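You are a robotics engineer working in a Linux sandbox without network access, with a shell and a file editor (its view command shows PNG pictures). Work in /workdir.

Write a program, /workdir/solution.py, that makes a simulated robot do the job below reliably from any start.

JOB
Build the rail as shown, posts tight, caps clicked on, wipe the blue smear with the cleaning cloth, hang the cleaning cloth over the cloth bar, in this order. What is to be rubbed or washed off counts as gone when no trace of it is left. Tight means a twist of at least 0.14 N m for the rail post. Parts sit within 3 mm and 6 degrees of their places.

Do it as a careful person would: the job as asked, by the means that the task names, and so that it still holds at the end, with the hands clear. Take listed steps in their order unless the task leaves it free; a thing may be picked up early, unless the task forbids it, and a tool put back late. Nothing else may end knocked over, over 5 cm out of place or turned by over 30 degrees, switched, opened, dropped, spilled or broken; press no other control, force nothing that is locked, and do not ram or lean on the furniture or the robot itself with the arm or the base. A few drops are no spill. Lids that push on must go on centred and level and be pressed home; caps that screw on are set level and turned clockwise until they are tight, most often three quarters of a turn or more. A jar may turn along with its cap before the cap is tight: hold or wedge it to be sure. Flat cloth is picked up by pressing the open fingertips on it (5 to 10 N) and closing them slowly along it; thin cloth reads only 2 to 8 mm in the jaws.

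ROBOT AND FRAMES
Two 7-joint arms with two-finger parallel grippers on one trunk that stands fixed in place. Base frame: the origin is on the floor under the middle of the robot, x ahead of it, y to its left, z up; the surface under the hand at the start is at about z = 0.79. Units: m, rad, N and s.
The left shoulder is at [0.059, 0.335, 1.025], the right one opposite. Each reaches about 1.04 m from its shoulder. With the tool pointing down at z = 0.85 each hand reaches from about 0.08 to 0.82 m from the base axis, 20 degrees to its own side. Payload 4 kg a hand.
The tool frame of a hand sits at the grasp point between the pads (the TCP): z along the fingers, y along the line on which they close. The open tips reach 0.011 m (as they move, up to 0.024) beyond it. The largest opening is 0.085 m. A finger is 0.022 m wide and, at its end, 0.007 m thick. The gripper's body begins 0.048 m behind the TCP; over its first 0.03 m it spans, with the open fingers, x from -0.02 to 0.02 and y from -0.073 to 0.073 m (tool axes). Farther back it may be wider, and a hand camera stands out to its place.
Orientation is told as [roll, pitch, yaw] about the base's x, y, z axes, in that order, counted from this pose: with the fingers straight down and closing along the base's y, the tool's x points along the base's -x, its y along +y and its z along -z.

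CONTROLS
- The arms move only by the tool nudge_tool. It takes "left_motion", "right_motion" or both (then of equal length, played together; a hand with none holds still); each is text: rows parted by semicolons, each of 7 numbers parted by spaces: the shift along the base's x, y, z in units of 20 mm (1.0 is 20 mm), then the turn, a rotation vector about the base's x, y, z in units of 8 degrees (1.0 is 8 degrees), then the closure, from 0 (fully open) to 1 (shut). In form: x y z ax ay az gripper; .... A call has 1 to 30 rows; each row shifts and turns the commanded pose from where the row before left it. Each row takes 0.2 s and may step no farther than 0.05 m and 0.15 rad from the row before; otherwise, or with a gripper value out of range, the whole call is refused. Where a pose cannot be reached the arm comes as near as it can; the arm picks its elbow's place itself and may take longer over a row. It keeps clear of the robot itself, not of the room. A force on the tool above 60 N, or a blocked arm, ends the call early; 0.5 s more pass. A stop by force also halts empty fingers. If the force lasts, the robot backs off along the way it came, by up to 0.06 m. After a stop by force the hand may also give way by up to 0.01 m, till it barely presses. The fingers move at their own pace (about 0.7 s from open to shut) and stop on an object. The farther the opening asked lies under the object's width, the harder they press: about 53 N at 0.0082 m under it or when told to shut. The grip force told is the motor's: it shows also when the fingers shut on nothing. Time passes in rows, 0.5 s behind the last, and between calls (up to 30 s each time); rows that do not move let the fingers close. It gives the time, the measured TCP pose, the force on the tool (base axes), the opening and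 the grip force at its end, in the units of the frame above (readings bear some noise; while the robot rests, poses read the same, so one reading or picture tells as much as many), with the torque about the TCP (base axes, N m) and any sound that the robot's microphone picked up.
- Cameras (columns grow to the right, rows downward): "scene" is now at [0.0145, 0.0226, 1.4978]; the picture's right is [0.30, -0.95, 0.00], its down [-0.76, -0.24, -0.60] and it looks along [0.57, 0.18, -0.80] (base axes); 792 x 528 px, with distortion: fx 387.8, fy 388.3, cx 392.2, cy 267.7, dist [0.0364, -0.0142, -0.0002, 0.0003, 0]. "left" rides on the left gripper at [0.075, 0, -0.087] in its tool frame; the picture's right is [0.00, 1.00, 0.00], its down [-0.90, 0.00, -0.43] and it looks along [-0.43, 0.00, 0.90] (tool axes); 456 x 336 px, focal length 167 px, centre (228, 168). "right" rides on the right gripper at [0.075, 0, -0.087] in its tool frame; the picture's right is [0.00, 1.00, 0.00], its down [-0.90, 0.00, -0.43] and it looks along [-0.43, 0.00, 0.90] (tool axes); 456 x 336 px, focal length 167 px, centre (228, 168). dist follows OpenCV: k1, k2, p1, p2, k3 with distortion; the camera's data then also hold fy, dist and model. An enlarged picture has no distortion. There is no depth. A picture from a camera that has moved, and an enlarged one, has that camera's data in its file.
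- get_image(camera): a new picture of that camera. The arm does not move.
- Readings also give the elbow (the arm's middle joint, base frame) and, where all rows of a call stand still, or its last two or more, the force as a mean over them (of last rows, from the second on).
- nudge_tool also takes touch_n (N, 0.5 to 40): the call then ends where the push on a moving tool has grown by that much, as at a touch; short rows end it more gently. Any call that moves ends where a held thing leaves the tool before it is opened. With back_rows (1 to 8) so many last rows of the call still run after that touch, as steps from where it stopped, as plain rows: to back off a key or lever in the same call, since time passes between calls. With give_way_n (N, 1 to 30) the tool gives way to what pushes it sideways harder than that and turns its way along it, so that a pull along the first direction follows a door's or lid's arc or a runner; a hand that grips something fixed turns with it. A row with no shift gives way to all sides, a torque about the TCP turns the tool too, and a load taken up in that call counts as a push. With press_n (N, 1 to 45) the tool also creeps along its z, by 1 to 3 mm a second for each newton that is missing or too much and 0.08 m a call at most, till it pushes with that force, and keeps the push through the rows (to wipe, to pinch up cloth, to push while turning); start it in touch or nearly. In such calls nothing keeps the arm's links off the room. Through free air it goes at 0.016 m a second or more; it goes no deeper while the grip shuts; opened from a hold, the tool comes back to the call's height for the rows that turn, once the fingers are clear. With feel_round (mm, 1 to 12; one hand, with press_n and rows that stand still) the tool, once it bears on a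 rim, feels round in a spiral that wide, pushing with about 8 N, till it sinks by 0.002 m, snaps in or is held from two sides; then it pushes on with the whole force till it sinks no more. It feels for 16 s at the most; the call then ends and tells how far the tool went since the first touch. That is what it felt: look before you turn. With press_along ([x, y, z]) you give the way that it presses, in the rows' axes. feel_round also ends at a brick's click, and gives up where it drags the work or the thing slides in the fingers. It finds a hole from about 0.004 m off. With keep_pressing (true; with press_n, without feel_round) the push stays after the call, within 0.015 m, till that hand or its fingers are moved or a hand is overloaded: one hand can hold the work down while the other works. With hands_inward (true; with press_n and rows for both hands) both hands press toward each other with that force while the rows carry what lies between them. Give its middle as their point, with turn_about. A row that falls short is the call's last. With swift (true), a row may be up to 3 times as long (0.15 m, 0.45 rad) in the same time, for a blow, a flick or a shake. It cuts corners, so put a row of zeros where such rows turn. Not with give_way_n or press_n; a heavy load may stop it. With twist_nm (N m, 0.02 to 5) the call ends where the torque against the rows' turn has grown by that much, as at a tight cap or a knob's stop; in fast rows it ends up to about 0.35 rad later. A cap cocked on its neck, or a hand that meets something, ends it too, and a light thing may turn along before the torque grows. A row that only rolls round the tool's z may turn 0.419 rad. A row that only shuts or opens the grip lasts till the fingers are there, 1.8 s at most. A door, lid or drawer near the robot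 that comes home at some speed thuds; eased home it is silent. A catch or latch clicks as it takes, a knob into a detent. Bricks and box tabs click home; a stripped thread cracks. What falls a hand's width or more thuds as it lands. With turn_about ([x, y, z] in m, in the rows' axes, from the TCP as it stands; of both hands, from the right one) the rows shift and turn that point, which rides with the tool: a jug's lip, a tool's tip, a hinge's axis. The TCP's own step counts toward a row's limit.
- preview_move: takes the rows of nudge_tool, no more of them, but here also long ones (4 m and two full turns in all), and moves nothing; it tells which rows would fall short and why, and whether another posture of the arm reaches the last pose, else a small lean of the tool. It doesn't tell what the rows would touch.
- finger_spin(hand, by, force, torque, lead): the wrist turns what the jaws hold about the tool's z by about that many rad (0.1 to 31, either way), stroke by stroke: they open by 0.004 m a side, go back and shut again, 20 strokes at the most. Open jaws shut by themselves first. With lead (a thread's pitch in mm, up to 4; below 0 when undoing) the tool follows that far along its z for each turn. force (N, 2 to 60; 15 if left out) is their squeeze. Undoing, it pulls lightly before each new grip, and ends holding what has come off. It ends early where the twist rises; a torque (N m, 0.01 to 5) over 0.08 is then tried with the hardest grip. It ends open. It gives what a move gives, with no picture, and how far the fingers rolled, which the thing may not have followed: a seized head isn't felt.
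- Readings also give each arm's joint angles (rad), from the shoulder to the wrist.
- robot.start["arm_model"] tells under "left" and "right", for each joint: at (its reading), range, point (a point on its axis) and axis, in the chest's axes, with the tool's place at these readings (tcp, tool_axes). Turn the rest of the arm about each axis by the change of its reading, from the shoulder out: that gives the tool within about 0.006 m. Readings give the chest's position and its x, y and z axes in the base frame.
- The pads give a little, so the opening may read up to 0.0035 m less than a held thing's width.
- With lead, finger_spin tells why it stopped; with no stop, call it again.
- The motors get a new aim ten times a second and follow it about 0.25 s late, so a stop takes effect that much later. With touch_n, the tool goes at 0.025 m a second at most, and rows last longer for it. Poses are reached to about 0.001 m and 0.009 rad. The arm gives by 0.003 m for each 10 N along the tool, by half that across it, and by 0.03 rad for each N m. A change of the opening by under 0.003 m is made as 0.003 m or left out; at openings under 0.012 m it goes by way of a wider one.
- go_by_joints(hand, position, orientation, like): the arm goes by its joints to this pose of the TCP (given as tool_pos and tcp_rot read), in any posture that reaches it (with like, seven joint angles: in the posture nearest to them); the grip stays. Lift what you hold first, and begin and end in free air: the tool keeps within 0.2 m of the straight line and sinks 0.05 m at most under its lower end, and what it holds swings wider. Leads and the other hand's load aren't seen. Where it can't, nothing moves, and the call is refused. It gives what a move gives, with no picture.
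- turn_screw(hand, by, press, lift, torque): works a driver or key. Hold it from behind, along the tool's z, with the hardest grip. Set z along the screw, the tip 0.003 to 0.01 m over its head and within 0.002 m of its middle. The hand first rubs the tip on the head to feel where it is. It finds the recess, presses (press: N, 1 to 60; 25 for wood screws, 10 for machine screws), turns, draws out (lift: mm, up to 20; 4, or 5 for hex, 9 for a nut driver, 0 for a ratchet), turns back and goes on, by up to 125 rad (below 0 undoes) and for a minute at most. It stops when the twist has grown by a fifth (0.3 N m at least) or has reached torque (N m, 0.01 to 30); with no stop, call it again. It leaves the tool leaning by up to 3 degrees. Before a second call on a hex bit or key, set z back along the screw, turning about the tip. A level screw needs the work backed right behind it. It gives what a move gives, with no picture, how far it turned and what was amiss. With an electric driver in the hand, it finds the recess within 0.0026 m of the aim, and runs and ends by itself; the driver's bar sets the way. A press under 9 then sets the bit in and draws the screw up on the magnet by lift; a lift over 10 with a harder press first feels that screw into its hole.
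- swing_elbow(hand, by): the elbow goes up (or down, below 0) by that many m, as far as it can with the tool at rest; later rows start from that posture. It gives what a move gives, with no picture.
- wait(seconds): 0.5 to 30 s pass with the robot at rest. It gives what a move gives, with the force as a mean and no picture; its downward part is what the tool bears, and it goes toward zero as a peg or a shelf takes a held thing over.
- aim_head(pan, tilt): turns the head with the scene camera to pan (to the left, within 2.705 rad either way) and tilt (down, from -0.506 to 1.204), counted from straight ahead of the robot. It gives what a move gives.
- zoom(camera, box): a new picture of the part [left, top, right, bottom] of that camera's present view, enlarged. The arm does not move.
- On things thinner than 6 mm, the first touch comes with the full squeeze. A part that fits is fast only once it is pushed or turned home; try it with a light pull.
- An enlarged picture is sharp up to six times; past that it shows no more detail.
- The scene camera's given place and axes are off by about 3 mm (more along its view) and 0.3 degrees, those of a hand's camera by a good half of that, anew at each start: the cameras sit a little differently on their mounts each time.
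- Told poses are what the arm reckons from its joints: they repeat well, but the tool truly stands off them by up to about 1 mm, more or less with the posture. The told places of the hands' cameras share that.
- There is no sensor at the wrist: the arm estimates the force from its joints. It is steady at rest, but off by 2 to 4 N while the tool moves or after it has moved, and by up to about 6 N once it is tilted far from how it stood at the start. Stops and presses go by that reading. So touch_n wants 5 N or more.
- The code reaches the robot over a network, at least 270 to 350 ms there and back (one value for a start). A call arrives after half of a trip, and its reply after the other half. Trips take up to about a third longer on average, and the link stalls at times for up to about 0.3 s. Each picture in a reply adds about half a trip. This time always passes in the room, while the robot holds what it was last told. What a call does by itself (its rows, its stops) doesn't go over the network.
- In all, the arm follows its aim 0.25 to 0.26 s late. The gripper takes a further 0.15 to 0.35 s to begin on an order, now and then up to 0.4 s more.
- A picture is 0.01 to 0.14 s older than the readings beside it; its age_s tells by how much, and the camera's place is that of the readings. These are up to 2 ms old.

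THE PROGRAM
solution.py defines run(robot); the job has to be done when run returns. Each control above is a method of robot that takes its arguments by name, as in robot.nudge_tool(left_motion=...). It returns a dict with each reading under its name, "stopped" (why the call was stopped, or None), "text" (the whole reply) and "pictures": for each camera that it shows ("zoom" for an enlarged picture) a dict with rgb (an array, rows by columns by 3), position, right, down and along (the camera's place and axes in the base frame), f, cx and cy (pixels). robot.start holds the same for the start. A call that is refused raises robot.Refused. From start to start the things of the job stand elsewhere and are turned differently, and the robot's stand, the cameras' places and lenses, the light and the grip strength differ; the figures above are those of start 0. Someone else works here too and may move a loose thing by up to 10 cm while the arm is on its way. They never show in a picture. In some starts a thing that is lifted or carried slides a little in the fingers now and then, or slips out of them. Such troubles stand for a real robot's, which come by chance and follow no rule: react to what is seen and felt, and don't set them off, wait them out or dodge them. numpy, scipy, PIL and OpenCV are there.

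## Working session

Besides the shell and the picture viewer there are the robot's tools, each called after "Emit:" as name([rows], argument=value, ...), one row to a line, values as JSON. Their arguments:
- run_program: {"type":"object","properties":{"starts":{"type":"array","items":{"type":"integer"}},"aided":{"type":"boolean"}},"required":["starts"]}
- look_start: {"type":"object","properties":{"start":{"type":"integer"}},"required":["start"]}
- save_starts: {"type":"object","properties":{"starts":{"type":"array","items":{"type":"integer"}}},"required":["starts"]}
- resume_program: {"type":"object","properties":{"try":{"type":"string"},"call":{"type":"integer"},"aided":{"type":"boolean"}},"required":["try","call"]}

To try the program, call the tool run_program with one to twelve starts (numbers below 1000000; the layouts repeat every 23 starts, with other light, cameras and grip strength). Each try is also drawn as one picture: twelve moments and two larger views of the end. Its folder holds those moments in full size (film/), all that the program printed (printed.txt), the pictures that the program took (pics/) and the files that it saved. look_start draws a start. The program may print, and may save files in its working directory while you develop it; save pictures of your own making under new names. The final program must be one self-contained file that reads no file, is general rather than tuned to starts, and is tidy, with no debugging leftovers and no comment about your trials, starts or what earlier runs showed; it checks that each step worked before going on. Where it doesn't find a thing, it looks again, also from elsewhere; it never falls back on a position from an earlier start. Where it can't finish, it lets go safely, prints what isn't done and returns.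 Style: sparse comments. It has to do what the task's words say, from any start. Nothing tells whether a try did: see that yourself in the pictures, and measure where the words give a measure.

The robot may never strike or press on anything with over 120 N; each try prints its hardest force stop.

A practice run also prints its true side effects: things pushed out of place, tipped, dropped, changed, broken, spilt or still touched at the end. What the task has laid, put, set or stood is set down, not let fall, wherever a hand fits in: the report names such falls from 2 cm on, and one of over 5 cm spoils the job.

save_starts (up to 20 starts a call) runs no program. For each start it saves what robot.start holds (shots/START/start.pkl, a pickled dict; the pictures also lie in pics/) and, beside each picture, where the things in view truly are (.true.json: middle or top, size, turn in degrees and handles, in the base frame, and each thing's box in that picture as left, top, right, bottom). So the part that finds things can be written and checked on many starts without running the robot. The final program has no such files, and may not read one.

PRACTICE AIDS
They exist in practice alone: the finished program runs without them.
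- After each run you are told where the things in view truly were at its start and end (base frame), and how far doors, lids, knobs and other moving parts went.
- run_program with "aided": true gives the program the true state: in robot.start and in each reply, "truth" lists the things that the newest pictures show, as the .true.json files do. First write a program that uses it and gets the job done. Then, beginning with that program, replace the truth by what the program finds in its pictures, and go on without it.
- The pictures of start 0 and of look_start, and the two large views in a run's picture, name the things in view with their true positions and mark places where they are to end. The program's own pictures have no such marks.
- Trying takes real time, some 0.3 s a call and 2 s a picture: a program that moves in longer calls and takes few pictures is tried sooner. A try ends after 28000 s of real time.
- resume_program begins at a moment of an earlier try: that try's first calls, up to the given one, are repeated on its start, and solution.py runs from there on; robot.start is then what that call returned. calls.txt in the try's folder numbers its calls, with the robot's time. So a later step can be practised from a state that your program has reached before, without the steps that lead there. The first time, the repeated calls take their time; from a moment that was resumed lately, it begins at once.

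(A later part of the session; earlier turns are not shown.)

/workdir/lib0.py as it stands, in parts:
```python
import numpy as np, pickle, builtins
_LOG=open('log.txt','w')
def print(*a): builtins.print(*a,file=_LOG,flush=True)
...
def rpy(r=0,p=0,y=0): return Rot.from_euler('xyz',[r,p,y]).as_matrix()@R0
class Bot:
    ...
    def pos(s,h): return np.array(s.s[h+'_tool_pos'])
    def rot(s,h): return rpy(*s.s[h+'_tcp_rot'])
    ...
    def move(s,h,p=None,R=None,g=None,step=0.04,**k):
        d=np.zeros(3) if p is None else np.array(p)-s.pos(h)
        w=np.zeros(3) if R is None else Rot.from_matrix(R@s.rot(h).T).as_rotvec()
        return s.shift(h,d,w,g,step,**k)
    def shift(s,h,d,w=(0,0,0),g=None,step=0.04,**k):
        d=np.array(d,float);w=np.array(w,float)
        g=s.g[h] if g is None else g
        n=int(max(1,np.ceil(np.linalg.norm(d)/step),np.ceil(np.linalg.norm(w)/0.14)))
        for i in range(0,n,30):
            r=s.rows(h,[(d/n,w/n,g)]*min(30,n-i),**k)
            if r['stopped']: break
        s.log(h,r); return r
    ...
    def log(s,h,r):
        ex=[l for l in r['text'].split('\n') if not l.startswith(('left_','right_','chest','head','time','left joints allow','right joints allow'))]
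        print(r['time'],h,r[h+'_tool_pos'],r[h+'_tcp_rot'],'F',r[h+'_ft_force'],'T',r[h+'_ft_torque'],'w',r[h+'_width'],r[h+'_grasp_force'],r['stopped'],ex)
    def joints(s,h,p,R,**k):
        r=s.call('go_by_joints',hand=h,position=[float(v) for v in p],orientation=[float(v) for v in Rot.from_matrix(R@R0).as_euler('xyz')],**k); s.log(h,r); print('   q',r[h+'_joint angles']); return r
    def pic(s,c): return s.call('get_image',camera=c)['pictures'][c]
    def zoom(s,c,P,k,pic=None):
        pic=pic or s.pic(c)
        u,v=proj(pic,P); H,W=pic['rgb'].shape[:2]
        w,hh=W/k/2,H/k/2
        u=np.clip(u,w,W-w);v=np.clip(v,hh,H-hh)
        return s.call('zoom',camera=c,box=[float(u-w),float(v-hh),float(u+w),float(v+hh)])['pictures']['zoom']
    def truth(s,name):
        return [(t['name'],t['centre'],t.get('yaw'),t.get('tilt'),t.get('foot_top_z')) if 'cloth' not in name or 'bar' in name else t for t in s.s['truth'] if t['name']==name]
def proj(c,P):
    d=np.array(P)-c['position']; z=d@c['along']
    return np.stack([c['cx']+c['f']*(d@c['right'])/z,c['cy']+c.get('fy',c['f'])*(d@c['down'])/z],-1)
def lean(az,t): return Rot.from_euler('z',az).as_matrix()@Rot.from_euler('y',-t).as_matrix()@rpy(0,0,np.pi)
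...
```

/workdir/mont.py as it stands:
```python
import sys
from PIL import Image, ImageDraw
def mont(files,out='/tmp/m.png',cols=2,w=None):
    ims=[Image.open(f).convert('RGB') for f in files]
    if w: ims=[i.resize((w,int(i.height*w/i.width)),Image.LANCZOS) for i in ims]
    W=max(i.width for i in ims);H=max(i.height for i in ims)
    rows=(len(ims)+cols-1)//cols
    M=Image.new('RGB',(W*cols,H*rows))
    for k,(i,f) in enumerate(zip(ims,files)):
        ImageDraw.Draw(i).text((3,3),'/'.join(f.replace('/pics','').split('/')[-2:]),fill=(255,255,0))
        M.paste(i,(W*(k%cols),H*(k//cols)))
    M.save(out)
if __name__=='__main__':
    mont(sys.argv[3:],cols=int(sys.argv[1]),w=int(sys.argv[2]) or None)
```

View /tmp/m.png

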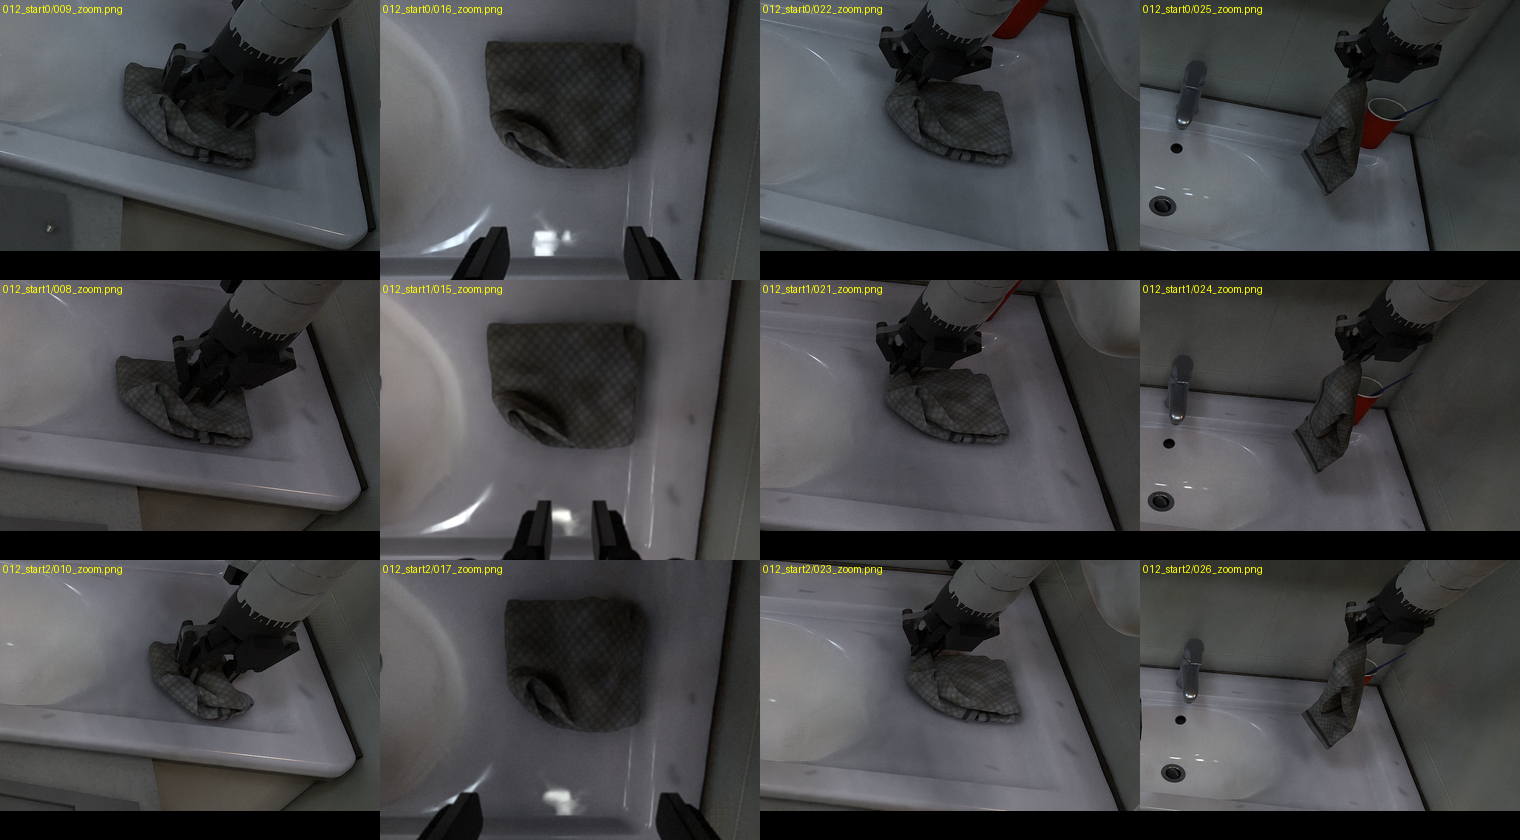

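```bash
cd /workdir; python3 - <<'E'
import cv2,numpy as np,json
fs=['012_start0/pics/016_zoom','012_start1/pics/015_zoom','012_start2/pics/017_zoom','011_start2/pics/016_zoom','012_start0/pics/022_zoom','012_start1/pics/021_zoom','012_start2/pics/023_zoom','010_start5/pics/247_zoom','010_start5/pics/245_zoom','008_start5/pics/194_zoom']
Ss={'0':(0.655,-0.285),'1':(0.655,-0.385),'2':(0.655,-0.435),'5':(0.705,-0.435)}
out=[]
for f in fs:
    if f.startswith('011'): f='011_start2/pics/013_zoom'
    im=cv2.imread(f'runs/{f}.png')[...,::-1].astype('f4'); c={k:np.array(v) for k,v in json.load(open(f'runs/{f}.json')).items()}
    S=Ss[f[9]]
    yy,xx=np.meshgrid(np.arange(0.07,-0.07,-0.0005)+S[1],np.arange(0.05,-0.05,-0.0005)+S[0])
    d=np.stack([xx,yy,xx*0+0.794],-1)-c['position']; z=d@c['along']
    o=cv2.remap(im,(c['cx']+c['f']*(d@c['right'])/z).astype('f4'),(c['cy']+c['f']*(d@c['down'])/z).astype('f4'),1)
    o=cv2.GaussianBlur(o,(0,0),2); b=np.log((o[...,2]+1)/(o[...,0]+1)); b-=np.median(b)
    out.append(np.clip(128+b*2000,0,255).astype('u1'))
cv2.imwrite('/tmp/m.png',np.vstack([np.hstack(out[:5]),np.hstack(out[5:])]))
E
```

```text
(no output)
```

View /tmp/m.png

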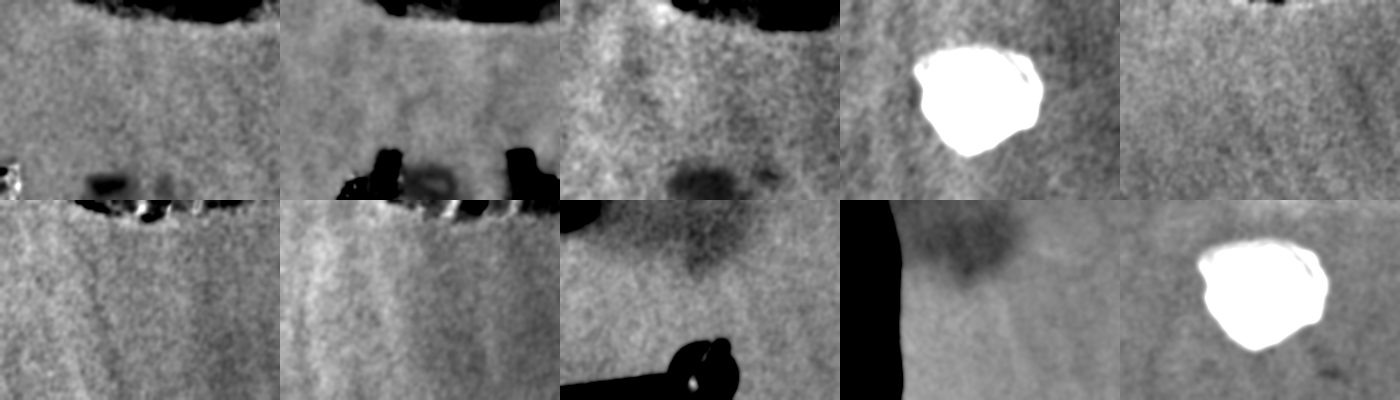

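```bash
cd /workdir; cat > exp.py <<'E'
def run(robot):
    b=Bot(robot)
    v={0.4594:0,0.4234:1,0.4544:2,0.4525:3}[robot.start['left_tool_pos'][0]]
    c=np.array(b.truth('cleaning cloth')[0]['centre']); c[2]=0.794
    S=c+[-0.109,0.016,0]
    A=lean(0,0.1)
    g0,g1=[(0.6,0.6),(0,1)][v]
    b.joints(R,c+[0,-0.012,0.13],A,like=[0,0.8,0,1,0,1.2,0])
    for k in range(3):
        b.move(R,c+[0,-0.012,0.075],A,g=g0)
        b.shift(R,[0,0,-0.055],step=0.005,touch_n=7)
        if g1!=g0: r=b.rows(R,[((0,0,0),(0,0,0),g) for g in np.linspace(g0,g1,4)[1:]],press_n=6); b.log(R,r); g0=g1
        rows=[((-0.109/6,0.028/6,0),(0,0,0),g1)]*6
        for d in [(-1,0),(0,1),(0,-1),(0,-1),(1,0),(0,1),(0,1),(1,0),(0,-1),(0,-1),(-1,0),(0,1)]:
            if k: rows+=[((d[0]*0.01,d[1]*0.02,0),(0,0,0),g1)]*2
        r=b.rows(R,rows,press_n=10)
        r=b.rows(R,[((0.109/5,-0.028/5,0),(0,0,0),g1)]*5,press_n=10)
        b.shift(R,[0,0,0.07])
        b.zoom('scene',S,6); print('SMEAR',b.truth('blue smear')); b.pic('scene'); print('SMEAR',b.truth('blue smear'))
E
cat lib0.py exp.py > solution.py
```

```text
(no output)
```

Emit:
run_program(starts=[0,1], aided=true)

```text
start 0: the program ran to its end; ended at 52 s after 25 calls; force stops 0; side effects: none; picture: runs/013_start0/film.png
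truly, at the start (base frame, m): rail foot middle [0.428, 0.052, 0.804], turned -82.0 degrees; cloth bar middle [0.33, 0.51, 0.814], turned -90.0 degrees; drip tray middle [0.394, 0.51, 0.807], turned -90.0 degrees; rail post middle [0.458, 0.44, 0.899], turned -90.0 degrees; end cap middle [0.482, 0.483, 0.806], turned -96.0 degrees; rail post middle [0.458, 0.37, 0.899], turned -90.0 degrees; end cap middle [0.286, 0.539, 0.798], turned 90.0 degrees; cleaning cloth middle [0.764, -0.301, 0.808], its own corners [[0.797, -0.313, 0.801], [0.784, -0.337, 0.812], [0.721, -0.325, 0.81], [0.714, -0.312, 0.798]], 15% lying open; blue smear middle [0.655, -0.285, 0.794], turned -90.0 degrees; parts board middle [0.4, 0.51, 0.801], turned -90.0 degrees
truly, at the end (base frame, m): rail foot middle [0.428, 0.052, 0.804], turned -82.0 degrees; cloth bar middle [0.33, 0.51, 0.814], turned -90.0 degrees; drip tray middle [0.394, 0.51, 0.807], turned -90.0 degrees; rail post middle [0.458, 0.44, 0.899], turned -90.0 degrees; end cap middle [0.482, 0.483, 0.806], turned -96.0 degrees; rail post middle [0.458, 0.37, 0.899], turned -90.0 degrees; end cap middle [0.286, 0.539, 0.798], turned 90.0 degrees; cleaning cloth middle [0.762, -0.292, 0.807], its own corners [[0.797, -0.305, 0.801], [0.784, -0.328, 0.81], [0.721, -0.316, 0.808], [0.713, -0.303, 0.798]], 16% lying open; blue smear middle [0.655, -0.285, 0.794], turned -90.0 degrees; paper cup middle [0.948, -0.354, 0.858], turned -90.0 degrees; parts board middle [0.4, 0.51, 0.801], turned -90.0 degrees; tap lever middle [0.926, 0.037, 0.922], turned to -0.0 degrees (shut 0.0, open 24.0); flip plug middle [0.785, 0.037, 0.638], turned to 90.0 degrees (shut 0.0, open 90.0)
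truly, parts that move: tap lever turns from 0 (shut) to 24 (open) degrees: -0 at the start, -0 to -0 on the way, -0 at the end; flip plug turns from 0 (shut) to 90 (open) degrees: 90 at the start, 90 to 90 on the way, 90 at the end

start 1: the program ran to its end; ended at 54 s after 26 calls; force stops 0; side effects: grey cloth is still touched; picture: runs/013_start1/film.png
truly, at the start (base frame, m): rail foot middle [0.402, -0.063, 0.804], turned 94.0 degrees; cloth bar middle [0.321, 0.407, 0.814], turned -89.0 degrees; drip tray middle [0.385, 0.408, 0.807], turned -89.0 degrees; rail post middle [0.451, 0.34, 0.899], turned -89.0 degrees; end cap middle [0.497, 0.553, 0.802], turned -94.0 degrees; rail post middle [0.452, 0.27, 0.899], turned -89.0 degrees; end cap middle [0.494, 0.426, 0.803], turned -96.0 degrees; cleaning cloth middle [0.764, -0.401, 0.808], its own corners [[0.797, -0.413, 0.801], [0.784, -0.437, 0.812], [0.721, -0.425, 0.81], [0.714, -0.412, 0.798]], 15% lying open; blue smear middle [0.655, -0.385, 0.794], turned -90.0 degrees; parts board middle [0.391, 0.409, 0.801], turned -89.0 degrees
truly, at the end (base frame, m): rail foot middle [0.402, -0.063, 0.804], turned 94.0 degrees; cloth bar middle [0.321, 0.407, 0.814], turned -89.0 degrees; drip tray middle [0.385, 0.408, 0.807], turned -89.0 degrees; rail post middle [0.451, 0.34, 0.899], turned -89.0 degrees; end cap middle [0.497, 0.553, 0.802], turned -94.0 degrees; rail post middle [0.452, 0.27, 0.899], turned -89.0 degrees; end cap middle [0.494, 0.426, 0.803], turned -96.0 degrees; cleaning cloth middle [0.764, -0.409, 0.864], its own corners [[0.789, -0.414, 0.888], [0.78, -0.417, 0.882], [0.721, -0.424, 0.88], [0.711, -0.412, 0.871]], 8% lying open; blue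 smear middle [0.655, -0.385, 0.794], turned -90.0 degrees; paper cup middle [0.947, -0.454, 0.858], turned -90.0 degrees; parts board middle [0.391, 0.409, 0.801], turned -89.0 degrees; tap lever middle [0.926, -0.063, 0.922], turned to -0.0 degrees (shut 0.0, open 24.0); flip plug middle [0.784, -0.063, 0.638], turned to 90.0 degrees (shut 0.0, open 90.0)
truly, parts that move: tap lever turns from 0 (shut) to 24 (open) degrees: -0 at the start, -0 to -0 on the way, -0 at the end; flip plug turns from 0 (shut) to 90 (open) degrees: 90 at the start, 90 to 90 on the way, 90 at the end
```

```bash
cd /workdir; for d in $(ls -d runs/* | tail -2); do ./lg $d 500 | grep SMEAR; done; python3 mont.py 3 380 $(for d in $(ls -d runs/* | tail -2); do ls $d/pics/*zoom.png; done)
```

```text
SMEAR [(blue smear [0.655 -0.285 0.794] -90.0 0 [0.794 0.795])]
SMEAR [(blue smear [0.655 -0.285 0.794] -90.0 0 [0.794 0.795])]
SMEAR [(blue smear [0.655 -0.285 0.794] -90.0 0 [0.794 0.795])]
SMEAR [(blue smear [0.655 -0.285 0.794] -90.0 0 [0.794 0.795])]
SMEAR [(blue smear [0.655 -0.285 0.794] -90.0 0 [0.794 0.795])]
SMEAR [(blue smear [0.655 -0.285 0.794] -90.0 0 [0.794 0.795])]
SMEAR [(blue smear [0.655 -0.385 0.794] -90.0 0 [0.794 0.795])]
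SMEAR [(blue smear [0.655 -0.385 0.794] -90.0 0 [0.794 0.795])]
SMEAR [(blue smear [0.655 -0.385 0.794] -90.0 0 [0.794 0.795])]
SMEAR [(blue smear [0.655 -0.385 0.794] -90.0 0 [0.794 0.795])]
SMEAR [(blue smear [0.655 -0.385 0.794] -90.0 0 [0.794 0.795])]
SMEAR [(blue smear [0.655 -0.385 0.794] -90.0 0 [0.794 0.795])]
```

View /tmp/m.png

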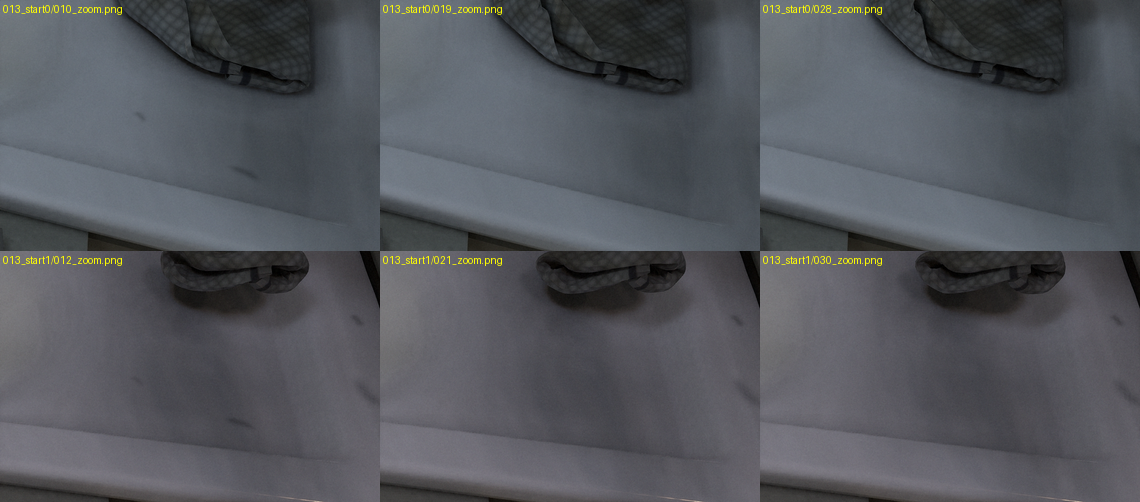

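```bash
cd /workdir; cat > exp.py <<'E'
def run(robot):
    b=Bot(robot); D=[]
    T=lambda n:[t for t in robot.start['truth'] if t['name']==n]
    st=robot.start['pictures']
    mount={h:(b.rot(h).T@(st[h]['position']-b.pos(h)),b.rot(h).T@np.stack([st[h][k] for k in('right','down','along')],1)) for h in (L,R)}
    def shot(tag,cam,P=None,k=1):
        c=dict(st[cam])
        if cam!='scene':
            c['position']=b.pos(cam)+b.rot(cam)@mount[cam][0]; c['right'],c['down'],c['along']=(b.rot(cam)@mount[cam][1]).T
        if P is None: P=c['position']+c['along']
        q=b.zoom(cam,P,k,c)
        D.append((tag,cam,q,{k:v for k,v in b.s.items() if k not in('pictures','text','truth')}))
    yaw=[0.]
    def go(p,y,tilt=(0,0,0)):
        p0=b.pos(L); n=int(max(np.linalg.norm(p-p0)/0.04,abs(y-yaw[0])/0.11,5))+1
        Rp=b.rot(L); t0=Rot.from_matrix(Rp@rpy(0,0,yaw[0]).T).as_rotvec(); rows=[]
        for i in range(1,n+1):
            Rn=Rot.from_rotvec(t0+(np.array(tilt)-t0)*i/n).as_matrix()@rpy(0,0,yaw[0]+(y-yaw[0])*i/n)
            rows.append(((p-p0)/n,Rot.from_matrix(Rn@Rp.T).as_rotvec(),0)); Rp=Rn
        rows+=[((0,0,0),(0,0,0),0)]*2
        for i in range(0,len(rows),30): r=b.rows(L,rows[i:i+30])
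        yaw[0]=y; b.log(L,r); print('  want',np.round(p,4),round(y,3),r['left_joint angles'],r['left_elbow'])
    foot=T('rail foot')[0]; fy=np.radians(foot['yaw']%180); fc=np.array(foot['centre']); u=np.array([np.cos(fy),np.sin(fy),0])
    at=lambda p,z:np.array([p[0],p[1],z])
    r=b.move(R,[0.2,-0.29,1.12],rpy(0,0,-1.2)); print(r['right_elbow'],r['right_joint angles'])
    go(at(b.pos(L),1.12),0.3)
    bar=np.array(T('cloth bar')[0]['centre']); bc=bar+[0.07,0,0]
    go(at(bc-[0.03,0,0],1.12),np.pi)
    shot('survey',L); shot('survey2',L,bc,2); shot('scene','scene'); shot('scene_foot','scene',fc,2.5); shot('scene_board','scene',bc+[0,-0.05,0.05],2.5)
    for t in T('rail post'): shot('post',L,t['centre']+np.array([0,0,0.04]),3); shot('scene_post','scene',t['centre'],5)
    shot('tray',L,T('drip tray')[0]['centre'],3)
    go(at(bc-[0.13,0.08,0],1.03),np.pi/2); shot('survey3',L)
    for t in T('rail post'): shot('post',L,t['centre']+np.array([0,0,0.04]),2)
    for i,t in enumerate(T('end cap')):
        c=np.array(t['centre'])
        go(at(b.pos(L),1.06),yaw[0])
        for d,y in (((-0.05,0),np.pi),((0,-0.1),np.pi/2),((-0.2,0.05),np.pi/2)):
            go(at(c[:2]+d,1.06 if c[1]<bc[1]+0.1 else 1.09),y); shot(f'cap{i}',L,c,6)
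    for s,z,y in ((0.1,1.08,0),(0,1.08,np.pi/2),(0,1.08,np.pi),(0.05,0.9,np.pi),(-0.03,0.9,np.pi/2),(0.05,0.9,0)):
        go(at(fc+s*u,z),fy+y-0.6)
        if z>1:
            for e in (-1,1): shot('cal',L,fc+e*0.12*u,2.8)
        else:
            for e in (-1,1): shot('cal',L,fc+e*0.1*u,1.8)
    shot('scene2','scene')
    p=at(fc+0.1*u,0.95); A=rpy(0,0,fy); go(p,fy)
    for i in range(4): b.move(L,p,A)
    for i in range(2): b.shift(L,[0,0,-0.005],step=0.001)
    pickle.dump((D,robot.start),open('data.pkl','wb'))
E
cat lib0.py exp.py > solution.py
```

```text
(no output)
```

Emit:
run_program(starts=[1,4,11,14,18], aided=true)

```text
start 1: the program ran to its end; ended at 94 s after 57 calls; force stops 0; side effects: none; picture: runs/014_start1/film.png
truly, at the start (base frame, m): rail foot middle [0.402, -0.063, 0.804], turned 94.0 degrees; cloth bar middle [0.321, 0.407, 0.814], turned -89.0 degrees; drip tray middle [0.385, 0.408, 0.807], turned -89.0 degrees; rail post middle [0.451, 0.34, 0.899], turned -89.0 degrees; end cap middle [0.497, 0.553, 0.802], turned -94.0 degrees; rail post middle [0.452, 0.27, 0.899], turned -89.0 degrees; end cap middle [0.494, 0.426, 0.803], turned -96.0 degrees; cleaning cloth middle [0.764, -0.401, 0.808], its own corners [[0.797, -0.413, 0.801], [0.784, -0.437, 0.812], [0.721, -0.425, 0.81], [0.714, -0.412, 0.798]], 15% lying open; blue smear middle [0.655, -0.385, 0.794], turned -90.0 degrees; parts board middle [0.391, 0.409, 0.801], turned -89.0 degrees
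truly, at the end (base frame, m): rail foot middle [0.402, -0.063, 0.804], turned 94.0 degrees; cloth bar middle [0.321, 0.407, 0.814], turned -89.0 degrees; drip tray middle [0.385, 0.408, 0.807], turned -89.0 degrees; rail post middle [0.451, 0.34, 0.899], turned -89.0 degrees; end cap middle [0.497, 0.553, 0.802], turned -94.0 degrees; rail post middle [0.452, 0.27, 0.899], turned -89.0 degrees; end cap middle [0.494, 0.426, 0.803], turned -96.0 degrees; cleaning cloth middle [0.764, -0.401, 0.808], its own corners [[0.797, -0.413, 0.801], [0.784, -0.437, 0.812], [0.721, -0.425, 0.81], [0.714, -0.412, 0.798]], 15% lying open; blue smear middle [0.655, -0.385, 0.794], turned -90.0 degrees; parts board middle [0.391, 0.409, 0.801], turned -89.0 degrees
truly, parts that move: top drawer slides from 0 (shut) to 420 (open) mm: 0 at the start, 0 to 0 on the way, 0 at the end

start 4: the program ran to its end; ended at 91 s after 57 calls; force stops 0; side effects: none; picture: runs/014_start4/film.png
truly, at the start (base frame, m): rail foot middle [0.455, 0.046, 0.804], turned 87.0 degrees; cloth bar middle [0.38, 0.51, 0.814], turned -90.0 degrees; drip tray middle [0.441, 0.413, 0.807], turned 87.0 degrees; rail post middle [0.508, 0.44, 0.899], turned -90.0 degrees; end cap middle [0.335, 0.567, 0.798], turned -67.0 degrees; rail post middle [0.508, 0.37, 0.899], turned -90.0 degrees; end cap middle [0.509, 0.624, 0.806], turned 54.0 degrees; cleaning cloth middle [0.814, -0.301, 0.808], its own corners [[0.847, -0.313, 0.801], [0.834, -0.337, 0.812], [0.771, -0.325, 0.81], [0.764, -0.312, 0.798]], 15% lying open; blue smear middle [0.705, -0.285, 0.794], turned -90.0 degrees; parts board middle [0.45, 0.51, 0.801], turned -90.0 degrees
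truly, at the end (base frame, m): rail foot middle [0.455, 0.046, 0.804], turned 87.0 degrees; cloth bar middle [0.38, 0.51, 0.814], turned -90.0 degrees; drip tray middle [0.441, 0.413, 0.807], turned 87.0 degrees; rail post middle [0.508, 0.44, 0.899], turned -90.0 degrees; end cap middle [0.335, 0.567, 0.798], turned -67.0 degrees; rail post middle [0.508, 0.37, 0.899], turned -90.0 degrees; end cap middle [0.509, 0.624, 0.806], turned 54.0 degrees; cleaning cloth middle [0.814, -0.301, 0.808], its own corners [[0.847, -0.313, 0.801], [0.834, -0.337, 0.812], [0.771, -0.325, 0.81], [0.764, -0.312, 0.798]], 15% lying open; blue smear middle [0.705, -0.285, 0.794], turned -90.0 degrees; parts board middle [0.45, 0.51, 0.801], turned -90.0 degrees

start 11: the program ran to its end; ended at 94 s after 57 calls; force stops 0; side effects: none; picture: runs/014_start11/film.png
truly, at the start (base frame, m): rail foot middle [0.41, -0.157, 0.804], turned -79.0 degrees; cloth bar middle [0.317, 0.315, 0.814], turned -91.0 degrees; drip tray middle [0.381, 0.314, 0.807], turned -91.0 degrees; rail post middle [0.444, 0.243, 0.899], turned -91.0 degrees; end cap middle [0.492, 0.417, 0.803], turned -1.0 degrees; rail post middle [0.444, 0.173, 0.899], turned -91.0 degrees; end cap middle [0.452, 0.07, 0.798], turned -132.0 degrees; cleaning cloth middle [0.764, -0.501, 0.808], its own corners [[0.797, -0.513, 0.801], [0.784, -0.537, 0.812], [0.721, -0.525, 0.81], [0.714, -0.511, 0.798]], 15% lying open; blue smear middle [0.655, -0.485, 0.794], turned -90.0 degrees; parts board middle [0.387, 0.314, 0.801], turned -91.0 degrees
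truly, at the end (base frame, m): rail foot middle [0.41, -0.157, 0.804], turned -79.0 degrees; cloth bar middle [0.317, 0.315, 0.814], turned -91.0 degrees; drip tray middle [0.381, 0.314, 0.807], turned -91.0 degrees; rail post middle [0.444, 0.243, 0.899], turned -91.0 degrees; end cap middle [0.492, 0.417, 0.803], turned -1.0 degrees; rail post middle [0.444, 0.173, 0.899], turned -91.0 degrees; end cap middle [0.452, 0.07, 0.798], turned -132.0 degrees; cleaning cloth middle [0.764, -0.501, 0.808], its own corners [[0.797, -0.513, 0.801], [0.784, -0.537, 0.812], [0.721, -0.525, 0.81], [0.714, -0.511, 0.798]], 15% lying open; blue smear middle [0.655, -0.485, 0.794], turned -90.0 degrees; parts board middle [0.387, 0.314, 0.801], turned -91.0 degrees
truly, parts that move: top drawer slides from 0 (shut) to 420 (open) mm: 0 at the start, 0 to 0 on the way, 0 at the end

start 14: the program ran to its end; ended at 95 s after 57 calls; force stops 0; side effects: none; picture: runs/014_start14/film.png
truly, at the start (base frame, m): rail foot middle [0.333, -0.128, 0.804], turned -102.0 degrees; cloth bar middle [0.269, 0.359, 0.814], turned -89.0 degrees; drip tray middle [0.333, 0.36, 0.807], turned -89.0 degrees; rail post middle [0.398, 0.292, 0.899], turned -89.0 degrees; end cap middle [0.445, 0.421, 0.798], turned -54.0 degrees; rail post middle [0.4, 0.222, 0.899], turned -89.0 degrees; end cap middle [0.371, 0.145, 0.803], turned 151.0 degrees; cleaning cloth middle [0.714, -0.451, 0.808], its own corners [[0.747, -0.463, 0.801], [0.734, -0.487, 0.812], [0.671, -0.475, 0.81], [0.664, -0.462, 0.798]], 15% lying open; blue smear middle [0.605, -0.435, 0.794], turned -90.0 degrees; parts board middle [0.339, 0.36, 0.801], turned -89.0 degrees
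truly, at the end (base frame, m): rail foot middle [0.333, -0.128, 0.804], turned -102.0 degrees; cloth bar middle [0.269, 0.359, 0.814], turned -89.0 degrees; drip tray middle [0.333, 0.36, 0.807], turned -89.0 degrees; rail post middle [0.398, 0.292, 0.899], turned -89.0 degrees; end cap middle [0.445, 0.421, 0.798], turned -54.0 degrees; rail post middle [0.4, 0.222, 0.899], turned -89.0 degrees; end cap middle [0.371, 0.145, 0.803], turned 151.0 degrees; cleaning cloth middle [0.714, -0.451, 0.808], its own corners [[0.747, -0.463, 0.801], [0.734, -0.487, 0.812], [0.671, -0.475, 0.81], [0.664, -0.462, 0.798]], 15% lying open; blue smear middle [0.605, -0.435, 0.794], turned -90.0 degrees; parts board middle [0.339, 0.36, 0.801], turned -89.0 degrees
truly, parts that move: top drawer slides from 0 (shut) to 420 (open) mm: 0 at the start, 0 to 0 on the way, 0 at the end

start 18: the program ran to its end; ended at 92 s after 57 calls; force stops 0; side effects: none; picture: runs/014_start18/film.png
truly, at the start (base frame, m): rail foot middle [0.454, -0.054, 0.804], turned 91.0 degrees; cloth bar middle [0.38, 0.41, 0.814], turned -90.0 degrees; drip tray middle [0.444, 0.41, 0.807], turned -90.0 degrees; rail post middle [0.508, 0.34, 0.899], turned -90.0 degrees; end cap middle [0.562, 0.526, 0.802], turned 78.0 degrees; rail post middle [0.508, 0.27, 0.899], turned -90.0 degrees; end cap middle [0.532, 0.382, 0.806], turned -124.0 degrees; cleaning cloth middle [0.814, -0.401, 0.808], its own corners [[0.847, -0.413, 0.801], [0.834, -0.437, 0.812], [0.771, -0.425, 0.81], [0.764, -0.412, 0.798]], 15% lying open; blue smear middle [0.705, -0.385, 0.794], turned -90.0 degrees; parts board middle [0.45, 0.41, 0.801], turned -90.0 degrees
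truly, at the end (base frame, m): rail foot middle [0.454, -0.054, 0.804], turned 91.0 degrees; cloth bar middle [0.38, 0.41, 0.814], turned -90.0 degrees; drip tray middle [0.444, 0.41, 0.807], turned -90.0 degrees; rail post middle [0.508, 0.34, 0.899], turned -90.0 degrees; end cap middle [0.562, 0.526, 0.802], turned 78.0 degrees; rail post middle [0.508, 0.27, 0.899], turned -90.0 degrees; end cap middle [0.532, 0.382, 0.806], turned -124.0 degrees; cleaning cloth middle [0.814, -0.401, 0.808], its own corners [[0.847, -0.413, 0.801], [0.834, -0.437, 0.812], [0.771, -0.425, 0.81], [0.764, -0.412, 0.798]], 15% lying open; blue smear middle [0.705, -0.385, 0.794], turned -90.0 degrees; parts board middle [0.45, 0.41, 0.801], turned -90.0 degrees
truly, parts that move: top drawer slides from 0 (shut) to 420 (open) mm: 0 at the start, 0 to 0 on the way, 0 at the end
```

```bash
cd /workdir; ./lg runs/014_start4 | sed -E 's/ F \[.*//' | (head -2; tail -14); python3 - <<'E'
import pickle,cv2,numpy as np
rows=[]
for s in (1,11,14,18):
    D,st=pickle.load(open(f'runs/014_start{s}/data.pkl','rb'))
    rows.append(np.hstack([cv2.resize(d[2]['rgb'][108:228,168:288],None,fx=2,fy=2,interpolation=cv2.INTER_CUBIC) for d in D if d[0].startswith('cap')]))
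im=np.vstack(rows); cv2.imwrite('/tmp/m.png',(255*(im/255)**0.6).astype('u1')[...,::-1])
print([(d[0],d[2]['rgb'].shape,round(d[2]['f'])) for d in D[:5]], D[2][2].keys())
E
```

```text
2.5 right [0.1993 -0.2903 1.1199] [0.003 0.004 -1.201]
[-0.115 -0.285 1.4051] [-0.281 -0.44 -0.253 1.918 -0.112 1.648 1.983]
[('survey', (336, 456, 3), 167), ('survey2', (336, 456, 3), 334), ('scene', (524, 792, 3), 370), ('scene_foot', (524, 792, 3), 915), ('scene_board', (524, 792, 3), 914)] dict_keys(['position', 'right', 'down', 'along', 'f', 'cx', 'cy', 'age_s', 'rgb'])
```

View /tmp/m.png

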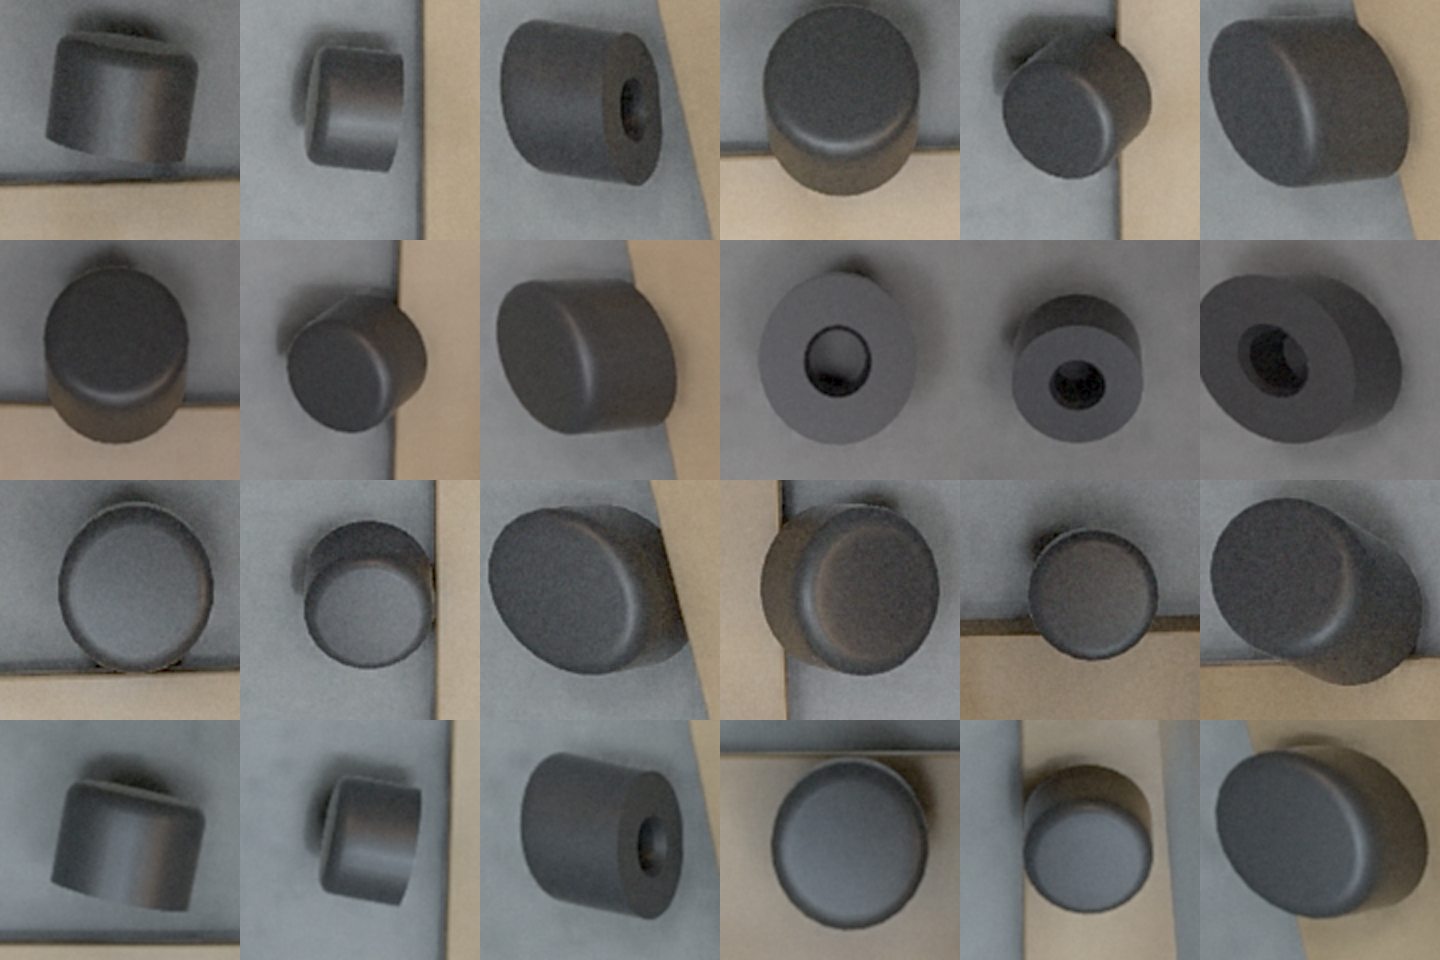

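```bash
cd /workdir; for s in 4 11; do ./lg runs/014_start$s | sed -E 's/ F \[.*//' | tail -8; done; python3 - <<'E'
import pickle,cv2,numpy as np
exec(open('lib0.py').read().replace("open('log.txt'","open('/tmp/log.txt'"))
D,st=pickle.load(open('runs/014_start4/data.pkl','rb'))
def ortho(q,c,z,w,h,res):
    yy,xx=np.meshgrid(c[1]-np.arange(-w,w,res),c[0]-np.arange(-h,h,res))
    uv=proj(q,np.stack([xx,yy,xx*0+z],-1)).astype('f4'); return cv2.remap(q['rgb'],uv[...,0],uv[...,1],cv2.INTER_CUBIC)
g=lambda t,i=0:[d[2] for d in D if d[0]==t][i]
a=np.hstack([g('survey')['rgb'],g('survey3')['rgb'],g('tray')['rgb']])
b=np.hstack([g('cal',1)['rgb'],g('cal',7)['rgb'],g('post',2)['rgb']])
c=ortho(g('scene2'),(0.6,0.15),0.79,0.9,0.45,0.002)
for y in np.arange(-0.7,1.05,0.1): u=int((1.05-y)/0.002); cv2.line(c,(u,0),(u,12),(255,255,0)); cv2.putText(c,f'{y:.1f}',(u,22),0,0.35,(255,255,0))
for x in np.arange(0.2,1.05,0.1): u=int((1.05-x)/0.002); cv2.line(c,(0,u),(900,u),(90,90,0)); cv2.putText(c,f'{x:.1f}',(0,u),0,0.35,(255,255,0))
c=np.hstack([c,np.pad(g('cal',2)['rgb'],((0,c.shape[0]-336),(0,1368-456-c.shape[1]),(0,0)))])
im=np.vstack([a,b,c]); cv2.imwrite('/tmp/m.png',(255*(im/255)**0.7).astype('u1')[...,::-1])
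E
```

```text
83.0 left [0.4607 0.1461 0.95] [0.0 0.002 1.519]
  want [0.4602 0.1459 0.95  ] 1.518 [2.775 -1.11 1.377 1.698 1.084 1.684 0.218] [0.413 0.4539 1.2179]
84.0 left [0.4596 0.1456 0.9496] [0.0 0.002 1.519]
85.1 left [0.4607 0.1456 0.9498] [0.004 -0.007 1.517]
86.2 left [0.4597 0.1457 0.9497] [0.0 0.002 1.519]
87.2 left [0.4608 0.1457 0.9507] [0.0 0.002 1.517]
89.1 left [0.4608 0.1463 0.9456] [0.0 0.002 1.519]
91.1 left [0.4604 0.1459 0.9402] [0.0 0.002 1.517]
86.2 left [0.3914 -0.0587 0.9502] [-0.004 0.0 1.763]
  want [ 0.3909 -0.0588  0.95  ] 1.763 [0.452 0.667 -0.731 1.403 0.454 1.243 0.157] [0.2939 0.2241 1.358]
87.2 left [0.3915 -0.059 0.9501] [0.007 0.0 1.761]
88.3 left [0.3902 -0.0584 0.9498] [-0.004 0.0 1.763]
89.4 left [0.3902 -0.0586 0.95] [-0.002 0.0 1.761]
90.5 left [0.3914 -0.0586 0.9502] [0.007 0.0 1.761]
92.4 left [0.3915 -0.0588 0.9446] [0.007 -0.002 1.761]
94.3 left [0.3918 -0.0592 0.9401] [0.007 -0.002 1.761]
```

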